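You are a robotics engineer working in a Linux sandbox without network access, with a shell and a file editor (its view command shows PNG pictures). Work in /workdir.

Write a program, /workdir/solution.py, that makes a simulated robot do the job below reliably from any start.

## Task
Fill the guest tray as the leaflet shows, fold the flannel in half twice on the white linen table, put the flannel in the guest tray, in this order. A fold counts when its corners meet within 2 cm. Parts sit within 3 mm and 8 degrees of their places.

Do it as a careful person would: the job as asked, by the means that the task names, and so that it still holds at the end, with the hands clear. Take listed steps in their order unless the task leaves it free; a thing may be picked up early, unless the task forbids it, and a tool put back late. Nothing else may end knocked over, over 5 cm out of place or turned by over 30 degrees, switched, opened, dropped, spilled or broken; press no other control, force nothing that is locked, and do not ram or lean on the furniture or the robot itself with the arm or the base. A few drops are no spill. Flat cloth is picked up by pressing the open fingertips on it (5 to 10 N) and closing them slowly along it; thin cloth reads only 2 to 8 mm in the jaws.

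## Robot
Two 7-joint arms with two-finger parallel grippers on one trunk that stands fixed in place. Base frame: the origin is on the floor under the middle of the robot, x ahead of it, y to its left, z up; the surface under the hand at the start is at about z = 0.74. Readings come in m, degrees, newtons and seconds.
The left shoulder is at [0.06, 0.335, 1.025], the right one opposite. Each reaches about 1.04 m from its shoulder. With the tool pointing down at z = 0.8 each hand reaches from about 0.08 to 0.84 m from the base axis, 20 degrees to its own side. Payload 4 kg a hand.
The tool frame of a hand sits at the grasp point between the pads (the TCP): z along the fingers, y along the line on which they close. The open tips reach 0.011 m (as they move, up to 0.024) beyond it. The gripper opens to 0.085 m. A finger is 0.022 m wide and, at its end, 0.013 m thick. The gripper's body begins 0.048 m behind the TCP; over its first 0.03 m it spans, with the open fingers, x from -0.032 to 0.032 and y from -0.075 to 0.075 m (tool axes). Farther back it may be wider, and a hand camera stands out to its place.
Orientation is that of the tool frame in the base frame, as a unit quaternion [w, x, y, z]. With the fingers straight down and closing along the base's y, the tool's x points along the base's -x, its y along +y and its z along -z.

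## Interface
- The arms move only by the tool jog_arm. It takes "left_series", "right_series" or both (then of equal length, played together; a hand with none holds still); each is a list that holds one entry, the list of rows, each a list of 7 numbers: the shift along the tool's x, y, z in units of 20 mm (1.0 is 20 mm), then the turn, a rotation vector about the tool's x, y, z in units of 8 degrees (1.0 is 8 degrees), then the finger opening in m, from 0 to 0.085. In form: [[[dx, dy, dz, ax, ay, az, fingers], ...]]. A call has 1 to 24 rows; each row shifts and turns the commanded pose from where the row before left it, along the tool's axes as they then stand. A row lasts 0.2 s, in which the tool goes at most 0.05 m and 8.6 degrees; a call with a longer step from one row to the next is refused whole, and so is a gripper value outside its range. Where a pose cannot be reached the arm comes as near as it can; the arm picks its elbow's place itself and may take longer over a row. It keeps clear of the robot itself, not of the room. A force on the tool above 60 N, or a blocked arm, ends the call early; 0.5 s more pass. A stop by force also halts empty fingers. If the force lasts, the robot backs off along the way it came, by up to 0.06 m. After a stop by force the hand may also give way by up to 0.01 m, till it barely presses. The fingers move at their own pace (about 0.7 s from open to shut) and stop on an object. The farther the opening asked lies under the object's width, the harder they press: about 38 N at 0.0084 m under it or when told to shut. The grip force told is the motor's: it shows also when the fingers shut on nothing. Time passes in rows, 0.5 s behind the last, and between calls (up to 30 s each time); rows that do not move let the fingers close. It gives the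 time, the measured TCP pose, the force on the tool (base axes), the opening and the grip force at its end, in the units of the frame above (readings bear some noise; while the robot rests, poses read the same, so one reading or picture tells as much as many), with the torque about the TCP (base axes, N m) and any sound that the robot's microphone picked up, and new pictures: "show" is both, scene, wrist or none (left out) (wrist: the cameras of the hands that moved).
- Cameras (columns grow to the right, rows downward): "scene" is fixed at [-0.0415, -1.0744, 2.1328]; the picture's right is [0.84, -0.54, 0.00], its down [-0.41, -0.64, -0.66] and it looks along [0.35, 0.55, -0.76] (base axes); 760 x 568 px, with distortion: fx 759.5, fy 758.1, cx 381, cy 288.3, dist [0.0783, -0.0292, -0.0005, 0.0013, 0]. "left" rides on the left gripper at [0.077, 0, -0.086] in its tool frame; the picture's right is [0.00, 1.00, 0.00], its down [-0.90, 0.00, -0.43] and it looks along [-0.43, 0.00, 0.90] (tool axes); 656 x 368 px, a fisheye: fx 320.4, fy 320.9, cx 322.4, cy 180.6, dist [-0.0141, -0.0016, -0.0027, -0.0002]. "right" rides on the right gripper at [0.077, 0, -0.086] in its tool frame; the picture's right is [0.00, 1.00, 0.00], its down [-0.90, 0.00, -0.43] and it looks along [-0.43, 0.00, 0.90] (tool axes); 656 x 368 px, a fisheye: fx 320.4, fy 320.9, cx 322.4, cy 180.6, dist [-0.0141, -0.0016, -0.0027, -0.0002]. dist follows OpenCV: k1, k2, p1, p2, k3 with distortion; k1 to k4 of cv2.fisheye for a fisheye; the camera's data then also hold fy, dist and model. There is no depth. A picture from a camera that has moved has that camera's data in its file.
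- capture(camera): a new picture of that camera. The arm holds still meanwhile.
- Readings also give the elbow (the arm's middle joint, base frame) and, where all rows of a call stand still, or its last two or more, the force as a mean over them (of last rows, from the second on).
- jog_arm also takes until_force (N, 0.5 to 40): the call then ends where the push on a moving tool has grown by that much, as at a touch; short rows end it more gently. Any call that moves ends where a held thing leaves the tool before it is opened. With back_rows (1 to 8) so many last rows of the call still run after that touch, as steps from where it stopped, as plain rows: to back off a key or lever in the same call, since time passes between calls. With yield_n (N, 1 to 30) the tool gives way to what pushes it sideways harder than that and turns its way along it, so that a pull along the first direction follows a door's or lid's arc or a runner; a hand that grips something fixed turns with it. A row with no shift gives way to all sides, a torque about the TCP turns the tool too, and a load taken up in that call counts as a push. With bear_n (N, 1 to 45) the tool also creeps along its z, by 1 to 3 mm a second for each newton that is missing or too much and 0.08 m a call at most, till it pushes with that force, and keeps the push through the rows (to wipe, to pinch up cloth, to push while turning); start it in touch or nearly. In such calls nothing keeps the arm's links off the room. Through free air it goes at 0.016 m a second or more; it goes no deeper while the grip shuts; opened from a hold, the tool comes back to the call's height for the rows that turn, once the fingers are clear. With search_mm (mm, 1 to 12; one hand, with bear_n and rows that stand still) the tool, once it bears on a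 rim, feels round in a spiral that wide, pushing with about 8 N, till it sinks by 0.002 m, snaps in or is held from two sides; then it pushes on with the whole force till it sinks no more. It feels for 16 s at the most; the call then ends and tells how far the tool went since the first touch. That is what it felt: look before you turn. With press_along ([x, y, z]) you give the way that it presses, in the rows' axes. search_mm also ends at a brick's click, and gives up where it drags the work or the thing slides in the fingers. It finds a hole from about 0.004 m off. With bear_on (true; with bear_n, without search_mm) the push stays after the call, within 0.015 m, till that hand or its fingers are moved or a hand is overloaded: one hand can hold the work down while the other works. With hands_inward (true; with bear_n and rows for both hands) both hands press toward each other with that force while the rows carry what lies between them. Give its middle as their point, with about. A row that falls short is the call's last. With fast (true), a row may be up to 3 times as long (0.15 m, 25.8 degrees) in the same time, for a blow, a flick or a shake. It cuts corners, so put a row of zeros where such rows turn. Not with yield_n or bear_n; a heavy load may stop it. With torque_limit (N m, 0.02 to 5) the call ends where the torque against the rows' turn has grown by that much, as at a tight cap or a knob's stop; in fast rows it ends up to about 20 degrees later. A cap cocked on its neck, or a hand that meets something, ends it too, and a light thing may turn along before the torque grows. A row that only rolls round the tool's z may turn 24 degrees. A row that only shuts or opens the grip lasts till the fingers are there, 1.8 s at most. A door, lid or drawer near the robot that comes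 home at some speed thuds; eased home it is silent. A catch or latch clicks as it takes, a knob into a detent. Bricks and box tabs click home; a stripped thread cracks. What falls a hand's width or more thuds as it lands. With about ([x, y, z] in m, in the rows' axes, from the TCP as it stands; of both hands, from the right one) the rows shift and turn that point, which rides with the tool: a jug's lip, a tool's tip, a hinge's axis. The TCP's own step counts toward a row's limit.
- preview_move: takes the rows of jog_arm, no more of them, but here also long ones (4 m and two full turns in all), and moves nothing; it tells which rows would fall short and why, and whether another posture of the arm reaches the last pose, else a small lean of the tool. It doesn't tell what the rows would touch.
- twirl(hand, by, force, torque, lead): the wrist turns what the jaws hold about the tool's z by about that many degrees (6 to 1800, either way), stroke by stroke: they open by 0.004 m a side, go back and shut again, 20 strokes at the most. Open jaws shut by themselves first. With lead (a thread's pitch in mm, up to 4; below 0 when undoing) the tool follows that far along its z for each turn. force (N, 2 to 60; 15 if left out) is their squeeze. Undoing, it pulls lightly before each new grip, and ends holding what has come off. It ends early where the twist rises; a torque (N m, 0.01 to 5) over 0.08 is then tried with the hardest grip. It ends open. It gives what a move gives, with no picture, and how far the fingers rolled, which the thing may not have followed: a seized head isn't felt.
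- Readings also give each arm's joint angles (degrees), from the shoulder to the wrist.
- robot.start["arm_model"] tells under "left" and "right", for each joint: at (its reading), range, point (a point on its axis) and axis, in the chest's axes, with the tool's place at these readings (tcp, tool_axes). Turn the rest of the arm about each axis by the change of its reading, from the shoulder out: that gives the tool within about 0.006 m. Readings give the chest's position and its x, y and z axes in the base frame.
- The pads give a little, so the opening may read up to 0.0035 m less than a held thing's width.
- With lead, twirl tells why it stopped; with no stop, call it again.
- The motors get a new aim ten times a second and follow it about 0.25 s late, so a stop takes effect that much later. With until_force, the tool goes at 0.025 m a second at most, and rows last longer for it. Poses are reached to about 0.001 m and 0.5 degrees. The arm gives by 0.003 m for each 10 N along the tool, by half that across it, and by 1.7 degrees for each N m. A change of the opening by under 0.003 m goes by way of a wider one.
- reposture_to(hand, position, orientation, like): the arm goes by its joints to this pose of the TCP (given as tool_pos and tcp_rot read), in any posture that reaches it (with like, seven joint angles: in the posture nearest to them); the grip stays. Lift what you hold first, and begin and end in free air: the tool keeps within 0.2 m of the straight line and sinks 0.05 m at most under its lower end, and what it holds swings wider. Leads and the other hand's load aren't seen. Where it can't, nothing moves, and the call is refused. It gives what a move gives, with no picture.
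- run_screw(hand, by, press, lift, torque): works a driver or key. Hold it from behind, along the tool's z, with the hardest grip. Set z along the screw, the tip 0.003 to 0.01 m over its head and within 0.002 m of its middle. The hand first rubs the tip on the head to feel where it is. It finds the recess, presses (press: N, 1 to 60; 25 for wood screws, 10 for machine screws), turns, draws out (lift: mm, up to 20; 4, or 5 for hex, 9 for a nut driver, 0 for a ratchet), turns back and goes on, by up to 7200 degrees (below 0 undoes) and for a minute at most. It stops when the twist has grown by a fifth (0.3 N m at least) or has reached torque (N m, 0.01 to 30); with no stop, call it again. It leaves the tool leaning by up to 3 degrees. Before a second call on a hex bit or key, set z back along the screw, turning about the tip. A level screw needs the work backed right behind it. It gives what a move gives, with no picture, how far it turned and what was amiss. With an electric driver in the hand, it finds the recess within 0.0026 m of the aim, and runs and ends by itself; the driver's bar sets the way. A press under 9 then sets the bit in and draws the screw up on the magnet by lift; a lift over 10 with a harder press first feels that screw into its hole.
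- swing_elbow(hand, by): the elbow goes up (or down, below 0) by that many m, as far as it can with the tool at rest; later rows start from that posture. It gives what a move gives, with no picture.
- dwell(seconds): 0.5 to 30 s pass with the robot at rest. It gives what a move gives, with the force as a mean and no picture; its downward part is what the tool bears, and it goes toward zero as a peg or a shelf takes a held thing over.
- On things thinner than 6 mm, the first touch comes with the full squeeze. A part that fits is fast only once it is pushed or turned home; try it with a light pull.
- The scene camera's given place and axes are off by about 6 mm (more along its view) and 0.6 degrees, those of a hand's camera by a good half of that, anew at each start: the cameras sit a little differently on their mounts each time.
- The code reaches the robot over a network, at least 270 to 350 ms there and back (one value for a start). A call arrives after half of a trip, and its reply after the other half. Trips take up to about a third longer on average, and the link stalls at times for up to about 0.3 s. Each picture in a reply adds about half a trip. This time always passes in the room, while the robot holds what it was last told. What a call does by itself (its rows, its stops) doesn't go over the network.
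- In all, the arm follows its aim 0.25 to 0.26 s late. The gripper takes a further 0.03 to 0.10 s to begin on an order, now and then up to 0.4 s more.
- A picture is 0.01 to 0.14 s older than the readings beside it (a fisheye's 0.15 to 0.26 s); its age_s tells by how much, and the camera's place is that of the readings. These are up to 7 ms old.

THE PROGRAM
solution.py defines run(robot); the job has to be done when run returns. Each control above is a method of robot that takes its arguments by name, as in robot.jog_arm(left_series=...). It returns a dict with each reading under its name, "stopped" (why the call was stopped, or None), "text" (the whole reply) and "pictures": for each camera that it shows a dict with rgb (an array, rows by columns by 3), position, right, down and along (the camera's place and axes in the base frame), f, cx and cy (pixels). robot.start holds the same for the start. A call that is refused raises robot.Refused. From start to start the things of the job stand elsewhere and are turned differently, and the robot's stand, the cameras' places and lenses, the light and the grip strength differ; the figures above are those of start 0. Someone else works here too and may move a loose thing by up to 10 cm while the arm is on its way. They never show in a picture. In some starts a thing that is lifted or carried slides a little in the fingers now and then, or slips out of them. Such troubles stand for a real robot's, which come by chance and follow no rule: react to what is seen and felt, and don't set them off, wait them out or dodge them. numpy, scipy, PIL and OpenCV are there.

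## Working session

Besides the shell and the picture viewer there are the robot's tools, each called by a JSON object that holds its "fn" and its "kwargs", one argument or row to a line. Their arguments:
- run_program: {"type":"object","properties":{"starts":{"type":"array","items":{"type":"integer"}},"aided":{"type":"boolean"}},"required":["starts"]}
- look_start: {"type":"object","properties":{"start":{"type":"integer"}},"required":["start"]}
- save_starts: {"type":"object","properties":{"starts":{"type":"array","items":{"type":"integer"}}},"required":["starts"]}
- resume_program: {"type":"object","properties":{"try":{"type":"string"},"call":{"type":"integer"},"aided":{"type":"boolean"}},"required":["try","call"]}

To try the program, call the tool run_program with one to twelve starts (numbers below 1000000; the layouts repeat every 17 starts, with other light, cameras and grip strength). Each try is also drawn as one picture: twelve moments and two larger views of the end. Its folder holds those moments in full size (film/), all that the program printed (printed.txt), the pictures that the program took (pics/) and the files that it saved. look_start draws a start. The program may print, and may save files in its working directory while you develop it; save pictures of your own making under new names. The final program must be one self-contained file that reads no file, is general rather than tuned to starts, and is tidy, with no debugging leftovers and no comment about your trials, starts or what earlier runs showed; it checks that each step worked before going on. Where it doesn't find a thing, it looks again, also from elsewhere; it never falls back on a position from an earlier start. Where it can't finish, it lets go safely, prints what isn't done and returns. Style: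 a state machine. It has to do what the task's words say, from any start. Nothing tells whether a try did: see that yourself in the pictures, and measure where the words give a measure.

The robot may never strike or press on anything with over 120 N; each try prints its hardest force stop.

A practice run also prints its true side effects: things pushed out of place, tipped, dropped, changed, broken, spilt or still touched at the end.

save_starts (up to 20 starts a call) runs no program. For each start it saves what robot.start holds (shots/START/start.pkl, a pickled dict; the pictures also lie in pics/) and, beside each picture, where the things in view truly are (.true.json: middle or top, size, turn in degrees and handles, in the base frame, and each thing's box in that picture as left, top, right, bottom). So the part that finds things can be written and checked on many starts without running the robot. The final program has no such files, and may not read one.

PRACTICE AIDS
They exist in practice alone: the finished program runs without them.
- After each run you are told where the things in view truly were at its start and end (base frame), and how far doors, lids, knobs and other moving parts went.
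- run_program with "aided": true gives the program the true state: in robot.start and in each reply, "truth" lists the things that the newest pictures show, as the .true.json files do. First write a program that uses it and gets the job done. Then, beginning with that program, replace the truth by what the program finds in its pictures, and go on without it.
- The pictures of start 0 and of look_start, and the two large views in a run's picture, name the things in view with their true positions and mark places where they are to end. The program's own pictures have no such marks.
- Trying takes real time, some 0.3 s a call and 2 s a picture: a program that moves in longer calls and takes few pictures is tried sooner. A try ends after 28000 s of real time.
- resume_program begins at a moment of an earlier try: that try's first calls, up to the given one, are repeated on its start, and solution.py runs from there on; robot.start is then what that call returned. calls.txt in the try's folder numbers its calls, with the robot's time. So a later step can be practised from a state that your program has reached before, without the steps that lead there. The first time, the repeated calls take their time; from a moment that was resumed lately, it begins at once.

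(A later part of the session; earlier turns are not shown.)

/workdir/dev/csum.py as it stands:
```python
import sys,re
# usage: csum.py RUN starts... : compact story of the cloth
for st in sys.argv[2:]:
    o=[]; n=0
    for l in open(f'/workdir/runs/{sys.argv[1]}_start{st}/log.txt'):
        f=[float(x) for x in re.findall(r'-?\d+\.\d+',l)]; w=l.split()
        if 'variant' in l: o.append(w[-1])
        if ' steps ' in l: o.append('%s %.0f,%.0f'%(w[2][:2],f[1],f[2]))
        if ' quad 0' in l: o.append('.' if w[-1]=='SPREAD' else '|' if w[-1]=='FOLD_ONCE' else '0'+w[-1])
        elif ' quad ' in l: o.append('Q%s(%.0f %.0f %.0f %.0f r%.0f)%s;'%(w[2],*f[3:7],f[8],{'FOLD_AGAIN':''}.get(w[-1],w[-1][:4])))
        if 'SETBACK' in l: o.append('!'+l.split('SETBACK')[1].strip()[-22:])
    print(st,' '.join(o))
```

View /workdir/tmp/a.png

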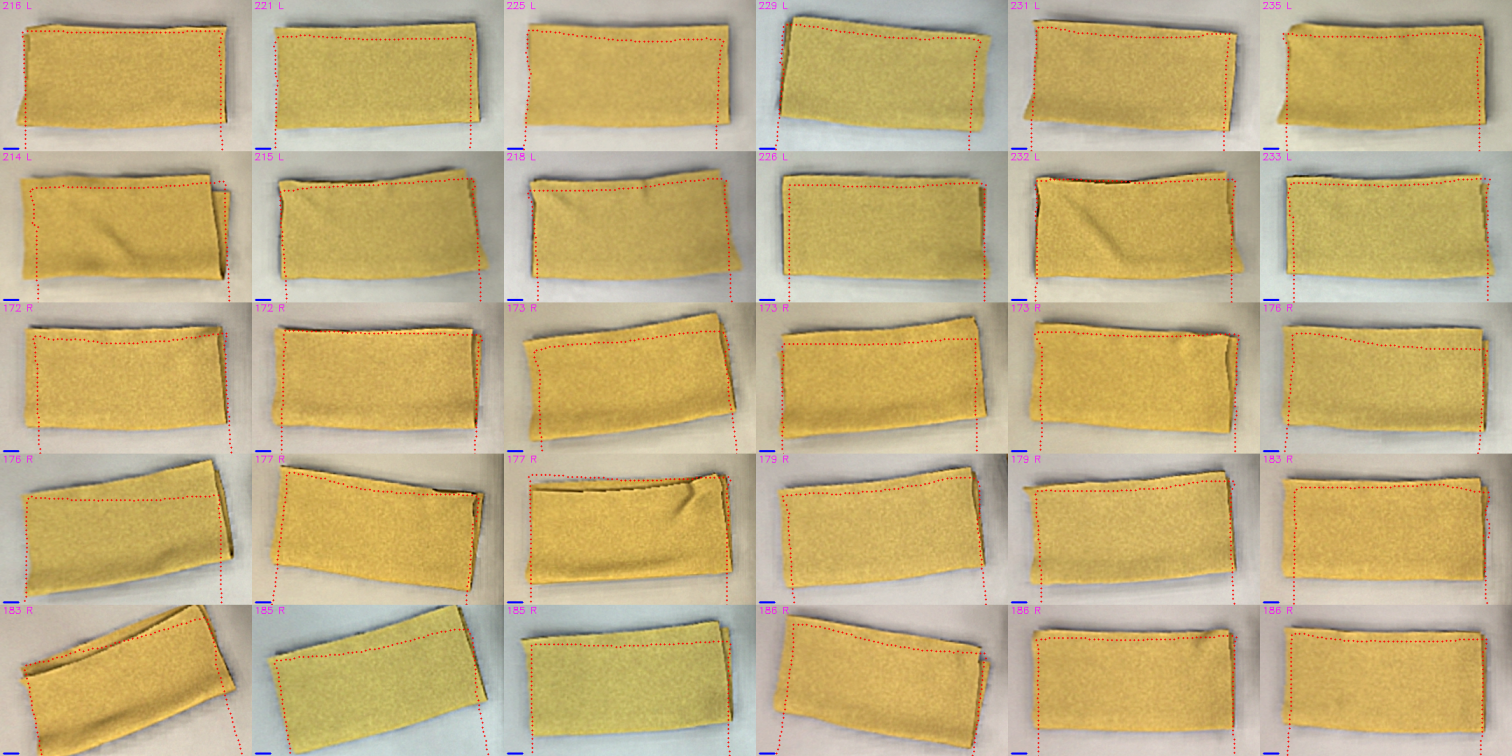

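```bash
cd /workdir; cat > tmp/t74.py <<'E'
import re,glob,numpy as np
rows=[]
for run in ('056','057','058','059','061','062','063'):
  for d in sorted(glob.glob(f'/workdir/runs/{run}_start*')):
    q0=None
    for l in open(d+'/log.txt'):
        f=[float(x) for x in re.findall(r'-?\d+\.\d+',l)]
        if ' quad 0' in l: q0=f if 'FOLD_ONCE' in l else None
        if ' quad 1' in l and q0: rows.append([int(run),*q0[3:7],q0[7],q0[8],*f[3:7],f[8]]); q0=None
r=np.array(rows); print(len(r)); np.set_printoptions(precision=1,suppress=True,linewidth=150)
print('flat sides/yaw/ragged pct 10,50,90\n',np.percentile(r[:,1:7],[10,50,90],axis=0))
for a,b in ((0,5),(5,6.5),(6.5,8),(8,9.5),(9.5,13)):
    s=r[(r[:,6]>=a)&(r[:,6]<b)]; print(a,b,len(s),'left %.0f'%s[:,4].mean(),'strip',s[:,7:].mean(0),'ragged>8: %.2f'%np.mean(s[:,11]>8),'left<128: %.2f'%np.mean(s[:,10]<128))
E
python3 tmp/t74.py; python3 dev/csum.py 059 $(ls -d runs/059_start* | sed 's/.*start//') | sed 's/([^)]*)//g' | cut -c1-260
```

```text
95
flat sides/yaw/ragged pct 10,50,90
 [[262.6 262.  253.4 260.   -4.    3.9]
 [263.9 265.7 258.1 264.4  -0.5   6.2]
 [265.1 268.9 263.9 267.4   3.7   9.1]]
0 5 25 left 265 strip [266.7 133.5 268.  130.9   8.6] ragged>8: 0.56 left<128: 0.12
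5 6.5 32 left 264 strip [266.4 132.6 266.3 130.3   6. ] ragged>8: 0.19 left<128: 0.19
6.5 8 18 left 264 strip [266.5 132.6 265.9 132.1   5.7] ragged>8: 0.06 left<128: 0.00
8 9.5 11 left 264 strip [266.3 132.6 268.8 131.1   8.7] ragged>8: 0.45 left<128: 0.09
9.5 13 9 left 261 strip [265.5 132.3 262.8 129.2   6.1] ragged>8: 0.22 left<128: 0.22
170 SLIDE . | Q1; Q2SLID; . ! not catch the flannel . . . | Q1; Q2SLID; Q2STOW; Q2INSP;
171 SLIDE !on the way to the soap !on the way to the soap !ap is not where it was !ay is not where it was !on the way to the soap !on the way to the soap
172 FOLD_AGAIN !on the way to the soap !on the way to the soap . | Q1; . . | Q1; Q2SLID; Q2STOW; Q2INSP;
173 INSPECT . | Q1; Q2SLID; Q2STOW; Q2INSP; . . | Q1; Q2UNFO; . . | Q1; Q2SLID; Q2STOW; Q2SLID; Q2INSP;
174 FOLD_AGAIN . | Q1; . !y there; nothing moved . !y there; nothing moved . . | Q1; Q2SLID; Q2STOW; Q2INSP;
176 INSPECT ! not close on the soap . | Q1; Q2SLID; Q2STOW; Q2INSP; . | Q1; Q2SLID; Q2STOW; Q2INSP;
177 FOLD_AGAIN . | Q1; . . . !s now the measured one . . | Q1; Q2SLID; Q2STOW; Q2INSP;
179 INSPECT !s now the measured one . | Q1; Q2SLID; Q2STOW; Q2INSP; . . . . . | Q1; Q2SLID; Q2STOW; Q2SLID; Q2INSP;
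183 SLIDE !d not close on the jar . | Q1; Q2SLID; . . ! not catch the flannel . ! not catch the flannel . ! not catch the flannel . ! not catch the flannel . . . . | Q1; Q2SLID; Q2STOW;
184 SLIDE . | Q1; Q2SLID; . . . . . ! not catch the flannel . . | Q1; Q2SLID; Q2STOW; Q2INSP;
185 INSPECT !s now the measured one !s now the measured one !s now the measured one . | Q1; Q2SLID; Q2STOW; Q2INSP; . . . . . . ! not catch the flannel . . . . . | Q1;
186 FOLD_AGAIN . | Q1UNFO; . . . . ! not catch the flannel . . . . | Q1; . . | Q1; Q2SLID; Q2STOW; Q2SLID; Q2INSP;
```

```bash
cd /workdir && ls dev && wc -l dev/p[1-9]_*.py && cat dev/p9_flannel.py
```

```text
brief.sh
build.sh
calls.py
cam0.py
cloth_show.py
corner_show.py
crease_show.py
crop.py
csum.py
data.py
ed.py
end_show.py
exp_show.py
f2sum.py
face_show.py
fit0.py
fold1_show.py
fold2_show.py
lib0.py
lint.py
mock.py
multi_show.py
order.sh
ortho_show.py
p1_geometry.py
p2_plan.py
p3_view.py
p4_fit.py
p5_cloth.py
p6_scene.py
p7_motion.py
p8_job.py
p9_flannel.py
peek_show.py
plog.sh
psum.py
seq_show.py
show.py
snap_show.py
sol.py
spans.py
stage_show.py
t_cal.py
t_plan.py
t_steps.py
t_top.py
x_cloth.py
x_drop.py
x_log.py
x_resume.py
x_survey.py
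x_try.py
zoom_show.py
   235 dev/p1_geometry.py
   314 dev/p2_plan.py
   138 dev/p3_view.py
   207 dev/p4_fit.py
   128 dev/p5_cloth.py
   171 dev/p6_scene.py
   139 dev/p7_motion.py
   269 dev/p8_job.py
   408 dev/p9_flannel.py
  2009 total


# The first fold's arc (share of the way, height), and how much shorter its way is than the flannel is long.
ONTO_HEM = ((0.08, 0.036), (0.25, 0.07), (0.5, 0.085), (0.75, 0.072), (0.9, 0.044))
HEM_LOSS = 0.065
# Ways for one hand with the flannel: the fingertips' distance from where the way is counted, their height
# and the opening.  They count from the strip's end that stays, and from the middle of the tray's compartment.
ONTO_END = ((-0.205, 0.032, 0), (-0.188, 0.061, 0), (-0.16, 0.08, 0), (-0.133, 0.086, 0),
            (-0.104, 0.082, 0), (-0.074, 0.064, 0), (-0.058, 0.041, 0), (-0.052, 0.022, 0))
OFF_END = ((-0.048, 0.022, 0.02), (-0.04, 0.022, 0.04), (-0.032, 0.022, 0.06), (-0.022, 0.022, 0.085),
           (0.05, 0.026, 0.085), (0.05, 0.07, 0.085))
OVER_WALL = ((-0.19, 0.026, 0), (-0.17, 0.042, 0), (-0.14, 0.054, 0), (-0.08, 0.054, 0))
INTO_TRAY = ((-0.04, 0.046, 0), (0.0, 0.039, 0), (0.046, 0.034, 0),
             (0.046, 0.034, 0.035), (0.056, 0.034, 0.05), (0.072, 0.05, 0.06), (0.072, 0.11, 0.06))
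RUN_UP = 0.162                # the crease lies this far from the compartment's middle when it is taken up
HANGING = 0.36                # from this height of the fingertips the flannel hangs free
CAUGHT = 0.0012               # shut fingers that stand wider than this have flannel between them
# In the second fold the inner layer comes out longer than the outer one.  To share that out between both
# ends of the strip, the first fold lays its hem this far away from the tray.
SHEAR = {1: 0.008, -1: -0.017}
SHORT = {1: 0.006, -1: 0.013}
MEETING = 0.018


class Folding(Looking):
    """The steps that spread the flannel, fold it and put it into the tray."""

    quad, folds, spreads, refolds, holders, hanging, stowed = None, 0, 0, 0, (), False, False
    side = 1                  # 1 if the flannel is folded to the left of the tray, -1 if to its right

    def look_across(self, target):
        """A view from each side of the target, as far as the hands get there."""
        goals = {}
        for hand, side in SIDE.items():
            options = {(turn, slant): gaze(target - 0.03 * heading((turn - 90) * side), (turn - 90) * side, 0.4, slant)
                       for turn in (0, 15, 30, 45) for slant in (20, 30, 40, 50)}
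            best = options[min(options, key=lambda key: strain(hand, options[key]) + sum(key) / 40)]
            goals[hand] = best if np.isfinite(strain(hand, best)) else PARK[hand]
        return self.look_from(goals)

    def see_flannel(self):
        """Looks at the flannel, again if it lay off the middle of the pictures, and all over if it is gone."""
        scene, height = self.scene, LAYER * (2 if self.folds else 1)
        for _ in range(4):
            if scene.flannel is not None:
                target = on_table(scene.flannel.mean(0))
                views = self.look_down(target, 0.28) if self.folds == 2 else self.look_across(target)
                if scene.find_flannel(views, height + TRAY_FLOOR * scene.over_tray(target)):
                    if np.linalg.norm(scene.flannel.mean(0) - target[:2]) < (0.025 if self.folds == 2 else 0.05):
                        return
                    continue
            if not any(scene.find_flannel(self.overlook(outlooks), height) for outlooks in OVERVIEW):
                break
        raise Setback("the flannel is not in sight")

    def corners_apart(self, side):
        """How far the corners that are to meet on the left (1) or right (-1) lie apart, going by a look from beyond them."""
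        corners, floor = self.quad.corners, TRAY_FLOOR * self.scene.over_tray(on_table(self.quad.centre))
        corner, out = corners[3 if side > 0 else 2], side * unit(corners[3] - corners[2])
        far, height = -side * leftward(out), floor + STACK * self.folds / 2
        view, = self.look_down(on_table(corner - 0.02 * (out + far), height), 0.26, -16 * out - 13 * far)
        return np.linalg.norm(np.maximum(layer_steps(view, corner, (out, far), height) - 0.0025, 0.0))

    def neat(self, leeway):
        """Whether the folds are good; the outline tells of the layers that are hidden."""
        sides = (1, -1) if self.folds == 1 else (self.side,)
        return self.quad.shows(self.folds, 2 * leeway) and all(self.corners_apart(side) < MEETING + leeway for side in sides)

    def assess(self):
        """Picks the step that the flannel's shape and place call for."""
        self.see_flannel()
        self.quad = Quad(self.scene.flannel)
        if self.quad.shows(0):
            self.folds = 0
            return State.FOLD_ONCE
        if not self.folds:
            return State.SPREAD
        inside = self.folds == 2 and self.scene.in_compartment(self.scene.flannel)
        if not self.neat(0.0012 * inside + 0.0004 * self.refolds):
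            return State.UNFOLD
        if self.folds == 1:
            return State.FOLD_AGAIN
        if inside:
            self.stowed = True
            return State.INSPECT
        return State.STOW if self.lined_up() else State.SLIDE

    # Taking and carrying a hem -----------------------------------------------

    def press_on(self, hand, first):
        """Lowers the fingertips onto the flannel, as in the pose `first`, and tells by how much they stand over that."""
        self.arms.touch(hand, first.raised(TABLE - 0.02 - first((0, 0, tip_reach(0.0)))[2]), 2.5)
        return self.arms.tool(hand).p[2] - first.p[2]

    def rub(self, hand, way, force, **options):
        """Goes along a way with the fingertips pressed on the flannel."""
        height, tool = self.press_on(hand, way[0][0]), self.arms.tool(hand)
        self.arms.move({hand: [(tool, way[0][1])] + [(pose.raised(height), opening) for pose, opening in way]},
                       bear_n=force, press_along=(-tool.R[2]).tolist(), **options)

    def approach(self, ways):
        """Brings the hands over the starts of their ways."""
        for idle in SIDE.keys() - ways.keys():
            self.park(idle)
        opening = max(way[0][1] for way in ways.values())
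        self.arms.travel({hand: way[0][0].raised(0.07) for hand, way in ways.items()}, opening=opening)
        self.arms.move({hand: [way[0][0].raised(0.04)] for hand, way in ways.items()})

    def pinch(self, ways, force):
        """Presses each hand's open fingertips on the flannel and closes them slowly along its way."""
        self.approach(ways)
        self.holders = tuple(ways)
        for hand, way in ways.items():
            self.rub(hand, way, force, still=3)
            if self.arms.gap(hand) < CAUGHT:
                raise Setback("the fingers did not catch the flannel")

    def plan_hem(self, corners, pinch):
        """The price, the hands' ways and the azimuth into the flannel for taking a hem by its corners."""
        across, clutter = unit(corners["left"] - corners["right"]), self.scene.clutter()
        ahead = -leftward(across)
        spots = {hand: hem_spot(self.scene.flannel, corner, -SIDE[hand] * across, ahead, pinch.bite) for hand, corner in corners.items()}
        width, price, ways = np.linalg.norm(spots["left"] - spots["right"]), 0.0, {}
        for hand, spot in spots.items():
            stance = hem_stance(hand, spot + (pinch.bite - pinch.opening / 2) * ahead, 0.0, azimuth(ahead), width, clutter, [0])
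            ways[hand] = pinching(pinch, spot, azimuth(ahead), -90 * SIDE[hand], stance.tilt)
            price += stance.price
        return price, ways, azimuth(ahead)

    def fingertips(self, hand):
        return self.arms.tool(hand)((0, 0, tip_reach(0.0)))

    def held_hem(self):
        """The middle and the width of what is held."""
        first, last = (self.fingertips(self.holders[index])[:2] for index in (0, -1))
        return (first + last) / 2, np.linalg.norm(first - last)

    def carry_hem(self, way, width, inward=0.0, **options):
        """Moves the held hem along waypoints: its middle, its height and perhaps the opening."""
        clutter, across = self.scene.clutter(), heading(inward + 90)[:2] * width / 2
        self.arms.move({hand: [(hem_stance(hand, middle + SIDE[hand] * across, height, inward, width or np.inf, clutter).tool,
                                *(opening or [0.0])) for middle, height, *opening in way]
                        for hand in self.holders}, **options)

    def drop_hem(self, middle, width, inward=0.0):
        """Lets the hem spring out flat: the leading fingers open, then the trailing ones follow them, rising."""
        way = [(0.4 * opening, 0.016, opening) for opening in (0.01, 0.02, 0.04, 0.06)] + [(0.06, 0.03, 0.06), (0.06, 0.07, 0.06)]
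        self.carry_hem([(middle + on * heading(inward)[:2], *rest) for on, *rest in way], width, inward, step=0.01)

    def free_hands(self):
        """Opens the hands and lifts them; if the flannel hangs from them, it is first brought back onto the table."""
        arms = self.arms
        self.holders = tuple(hand for hand in self.holders if arms.gap(hand) > CAUGHT and not arms.opening[hand])
        for hand in set(SIDE) - set(self.holders):
            self.withdraw(hand)
        if self.hanging and self.holders:
            try:
                self.draw_over_edge()
            except Setback:
                shift = on_table((self.scene.edge + 0.3, 0), 0.1) - self.fingertips(self.holders[0])
                arms.follow({hand: [arms.tool(hand).shifted(shift * [1, 0, 1])] for hand in self.holders})
        for hand in self.holders:
            self.withdraw(hand)
        self.holders, self.hanging = (), False

    # Spreading ---------------------------------------------------------------

    def work_site(self):
        """The y at which to spread the flannel: beside the tray, where the hands get to most easily."""
        scene, clutter, width = self.scene, self.scene.clutter(), FLANNEL - 2 * HEM_INSET
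        tray = scene.tray(TRAY_BODY)
        beside = tray[tray[:, 0] < scene.edge + 0.38, 1]

        def price(y):
            start = np.array([scene.edge + 0.25, y - np.sign(y) * FLANNEL / 2])
            return (sum(hem_stance(hand, (scene.edge + x, y + side * width / 2), 0.015, 0, width, clutter).price
                        for hand, side in SIDE.items() for x in (0.05, 0.2, 0.34))
                    + 2 * self.plan_fold(start, start + [0, np.sign(y) * FLANNEL])[0])

        return min((limit + side * (FLANNEL / 2 + gap) for limit, side in ((beside.max(), 1), (beside.min(), -1))
                    for gap in (0.05, 0.07, 0.09, 0.11)), key=price)

    def lift_hem(self, inward):
        middle, width = self.held_hem()
        self.folds, self.refolds = 0, self.refolds + bool(self.folds)
        self.carry_hem([(middle, 0.03), (middle - [0.02, 0], 0.1)], width, inward, step=0.02)
        self.hanging = True

    def draw_over_edge(self):
        """Hangs the flannel in front of the table, stretches its hem if both hands hold it, and draws it over the edge."""
        arms, edge = self.arms, self.scene.edge
        middle, width = self.held_hem()
        high, low = np.array([edge + 0.03, middle[1]]), np.array([edge - 0.035, self.work_site()])
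        self.scene.flannel = np.array([low + [0.2, 0]])
        rising = max(0.22, self.fingertips(self.holders[0])[2] - TABLE)
        self.carry_hem([((middle + high) / 2, rising), (high, HANGING), (low + [0.03, 0], HANGING), (low, 0.3)], width, step=0.03)
        if width:
            wide = FLANNEL - 2 * HEM_INSET + 0.006
            arms.follow({hand: [arms.tool(hand).shifted((0, side * (wide - width) / 2, 0))] for hand, side in SIDE.items()},
                        step=0.003, until_force=2)
            if min(map(arms.gap, SIDE)) < CAUGHT:
                raise Setback("the hem has left the fingers")
            width = self.held_hem()[1] - 0.006
        end = low + [0.335 if width else 0.39, 0]
        self.carry_hem([(low, 0.065), (low + [0.055, 0], 0.034), (low + [0.2, 0], 0.024), (end, 0.016)], width, step=0.025)
        self.hanging = False
        self.drop_hem(end, width)

    def spread(self):
        """Lays the flannel out flat, by the side that looks most like a hem."""
        doubled = self.spreads and cv2.contourArea(self.scene.flannel.astype(np.float32)) < 0.75 * FLANNEL ** 2
        pinch = PLEAT if doubled else HEM
        plans = [(doubt, *self.plan_hem(corners, pinch)) for doubt, corners in likely_hems(self.scene.flannel)]
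        _, price, ways, inward = min(plans, key=lambda plan: plan[0] + plan[1] / 10)
        if not np.isfinite(price):
            return State.UNFOLD
        self.pinch(ways, pinch.force)
        self.lift_hem(inward)
        self.draw_over_edge()
        self.spreads += 1
        return State.ASSESS

    def unfold(self):
        """Takes the top layer near its far corner with one hand, so that the flannel falls open, and lays it out."""
        far = sorted(self.quad.corners[2:], key=lambda corner: -abs(corner[1] - self.scene.tray.p[1]))
        pinch = PLEATS[self.setbacks[State.UNFOLD] % len(PLEATS)]
        spot = within(self.scene.flannel, far[0] + 0.04 * unit(far[1] - far[0]), 0.015 + pinch.opening / 2 + FINGER)
        stances = {hand: hem_stance(hand, spot, 0.0, 0, np.inf, self.scene.clutter(), [0]) for hand in SIDE}
        hand = min(SIDE, key=lambda hand: stances[hand].price + stances[hand].tilt / 10)
        edge = spot - [pinch.bite - pinch.opening / 2, 0]
        self.pinch({hand: pinching(pinch, edge, 0, -90 * SIDE[hand], stances[hand].tilt)}, pinch.force)
        self.lift_hem(0)
        self.draw_over_edge()
        self.spreads = 1
        return State.ASSESS

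    # Folding -----------------------------------------------------------------

    def fold_once(self):
        """Lays the near hem onto the far one."""
        near_left, near_right, far_right, far_left = self.quad.corners
        price, ways, _ = self.plan_hem({"left": near_left, "right": near_right}, HEM)
        if not np.isfinite(price) or abs(self.quad.centre[1] - self.work_site()) > 0.06 or abs(self.quad.yaw) > 15:
            return State.SPREAD
        self.pinch(ways, HEM.force)
        self.side = self.side_of_tray()
        (near, width), ahead = self.held_hem(), leftward(far_right - far_left)
        way = (far_left + far_right - near_left - near_right) / 2 - HEM_LOSS * ahead + SHEAR[self.side] * leftward(ahead)
        inward = azimuth(ahead)
        self.carry_hem([(near + share * way, height) for share, height in ONTO_HEM], width, inward, step=0.02)
        self.carry_hem([(near + way, 0.016)], width, inward, step=0.01)
        self.folds = 1
        self.drop_hem(near + way, width, inward)
        return State.ASSESS

    def side_of_tray(self):
        return 1 if self.quad.centre[1] > self.scene.tray.p[1] else -1

    def strip_ends(self):
        """The middles of the outline's side next to the tray and of the opposite one."""
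        corners = self.quad.corners
        return sorted((corners[[0, 3]].mean(0), corners[[1, 2]].mean(0)), key=lambda end: self.side * end[1])

    def plan_fold(self, start, end):
        """The price, hand and ways for laying the strip's end at `start` onto that at `end`."""
        clutter, towards, options = self.scene.clutter(), azimuth(end - start), []
        for hand, tilt in product(SIDE, (0, 15)):
            ways = [pinching(END, start, towards, away(towards), tilt)]
            ways += [drawing(way, end, towards, away(towards), tilt) for way in (ONTO_END, OFF_END)]
            options.append((tilt / 15 + way_price(hand, ways[0], clutter) + way_price(hand, ways[2], clutter), hand, ways))
        return min(options, key=first_of)

    def fold_again(self):
        """Lays the strip's end that is next to the tray onto its other end."""
        start, end = self.strip_ends()
        _, hand, (pinch, over, off) = self.plan_fold(start, end + SHORT[self.side] * unit(start - end))
        self.pinch({hand: pinch}, END.force)
        self.arms.move({hand: over}, step=0.02)
        self.scene.flannel, self.folds = np.array([end + (start - end) / 4]), 2
        self.arms.move({hand: off}, step=0.01)
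        return State.ASSESS

    # Putting it into the tray ------------------------------------------------

    def across_tray(self):
        """The azimuth that leads from the flannel's side square into the tray."""
        return self.scene.tray.yaw - 90 * np.sign(self.scene.tray.inverse()(on_table(self.quad.centre))[1])

    def lined_up(self):
        """Whether the folded flannel lies so that a straight tow takes it into the compartment."""
        crease, ends = self.strip_ends()
        way = self.scene.tray(COMPARTMENT)[:2] - crease
        return (abs(np.linalg.norm(way) - RUN_UP) < 0.012 and abs(wrap(azimuth(way) - azimuth(crease - ends))) < 7
                and abs(wrap(azimuth(way) - self.across_tray())) < 20)

    def plan_stow(self, crease, towards):
        """The price, hand and ways for taking the flannel by its crease, which faces `towards`, and towing it in."""
        middle, clutter, options = self.scene.tray(COMPARTMENT)[:2], self.scene.clutter(), []
        entry = azimuth(middle - crease)
        for hand, tilt in product(SIDE, (0, 10)):
            pinch = pinching(BACK, crease, towards + 180, away(towards + 180), tilt)
            over = [(pose.raised(FLANNEL / 4 * heading(tilt)[1]), 0.0) for pose, _ in drawing(OVER_WALL, middle, entry, away(entry), tilt, 0)]
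            price = (tilt / 10 + SIDE[hand] * heading(entry)[1] / 4 + way_price(hand, pinch, clutter)
                     + max(strain(hand, pose) for pose, _ in over))
            for lean in (0, -10, -20, -30):
                into = drawing(INTO_TRAY, middle, entry, away(entry), tilt, lean)
                options.append((price - lean / 20 + way_price(hand, into, clutter), hand, (pinch, over, into)))
        return min(options, key=first_of)

    def berth(self):
        """Where the folded flannel's middle is to be slid, and the azimuth that its crease is to face."""
        scene, (crease, ends) = self.scene, self.strip_ends()
        middle, length = scene.tray(COMPARTMENT)[:2], np.linalg.norm(crease - ends)
        if scene.in_compartment([self.quad.centre]):
            return middle, azimuth(crease - ends) + wrap(scene.tray.yaw - azimuth(crease - ends), 90)

        def place(turn):
            return middle - (RUN_UP + length / 2) * heading(self.across_tray() + turn)[:2], self.across_tray() + turn

        def price(turn):
            centre, towards = place(turn)
            return (abs(turn) / 5 + max(0.0, scene.edge + 0.115 - centre[0]) / 0.005
                    + self.plan_stow(centre + length / 2 * heading(towards)[:2], towards)[0])

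        return place(min(range(-15, 16, 5), key=price))

    def slide(self):
        """Presses on the folded flannel and slides it in front of the compartment or, once in there, to its middle."""
        self.see_tray()
        (crease, ends), clutter, goal = self.strip_ends(), self.scene.clutter(), self.berth()
        ways = {(hand, tilt): [(leaning(xy, 0.0, towards, 0, away(goal[1]), tilt), 0.06)
                               for xy, towards in ((self.quad.centre, azimuth(crease - ends)), goal)]
                for hand, tilt in product(SIDE, (0, 10, 20))}
        hand, tilt = min(ways, key=lambda key: key[1] / 10 + way_price(key[0], ways[key], clutter))
        self.approach({hand: ways[hand, tilt]})
        self.rub(hand, ways[hand, tilt], 4, step=0.01, still=2)
        self.scene.flannel = np.array([goal[0]])
        self.arms.move({hand: [self.arms.tool(hand).raised(0.06)]})
        return State.ASSESS

    def stow(self):
        """Takes the folded flannel by its crease and tows it over the tray's wall into the compartment."""
        arms, (crease, ends) = self.arms, self.strip_ends()
        _, hand, (pinch, over, into) = self.plan_stow(crease, azimuth(crease - ends))
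        self.pinch({hand: pinch}, BACK.force)
        if not arms.follow({hand: over}, step=0.012, until_force=2):
            arms.move({hand: [arms.tool(hand).raised(0.025), over[-1][0].raised(0.025)]}, step=0.012)
        self.scene.flannel = np.array([self.scene.tray(COMPARTMENT)[:2]])
        arms.move({hand: into}, step=0.012)
        return State.ASSESS


# The states from which a stage of the job is taken up anew after a setback, and how often states may come round.
RESUMES = {State.SURVEY: State.SURVEY, State.SEARCH: State.SEARCH, State.INSPECT: State.SEARCH, State.ASSESS: State.ASSESS}
LIMITS = {State.SURVEY: 3, State.SEARCH: 14, State.CHOOSE: 40, State.ASSESS: 32, State.LET_GO: 24}


class Job(Filling, Folding):
    """The state machine: each state is a method that gives the next state or raises a Setback."""

    resume = State.SURVEY

    def __init__(self, robot):
        super().__init__(robot)
        self.visits, self.setbacks = Counter(), Counter()

    def run(self, state=State.SURVEY):
        while state is not State.DONE:
            self.visits[state] += 1
            self.resume = RESUMES.get(state, self.resume)
            if self.visits[state] > LIMITS.get(state, np.inf):
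                state = State.FINISH
            try:
                state = getattr(self, state.name.lower())()
            except Setback as setback:
                print(f"{state.name}: {setback}")
                self.setbacks[state] += 1
                state = {State.PLACE: State.PUT_BACK, State.FINISH: State.DONE}.get(state, State.LET_GO)

    def inspect(self):
        """Looks whether the parts that were put into the tray are still in their places."""
        scene = self.scene
        views = self.look_round(scene.tray((0.09, 0.0, 0.03)))
        scene.check_tray(views)
        for part in scene.parts.values():
            if scene.seated(part) and not scene.covered(part) and not scene.check_part(views, part):
                part.pose = None
        if scene.waiting():
            return State.CHOOSE if all(part.pose for part in scene.waiting()) else State.SEARCH
        scene.filled = True
        return State.FINISH if self.stowed else State.ASSESS

    def let_go(self):
        self.free_hands()
        return self.resume

    def finish(self):
        """Tells what is not done and takes the hands clear."""
        undone = [f"the {part.name} is not in its place" for part in self.scene.waiting()]
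        undone += ["the flannel is not folded twice"] * (self.folds < 2) + ["the flannel is not in the tray"] * (not self.stowed)
        print("Not done: " + "; ".join(undone) if undone else "The job is done.")
        for hand in SIDE:
            self.park(hand)
        return State.DONE


def run(robot):
    Job(robot).run()
```

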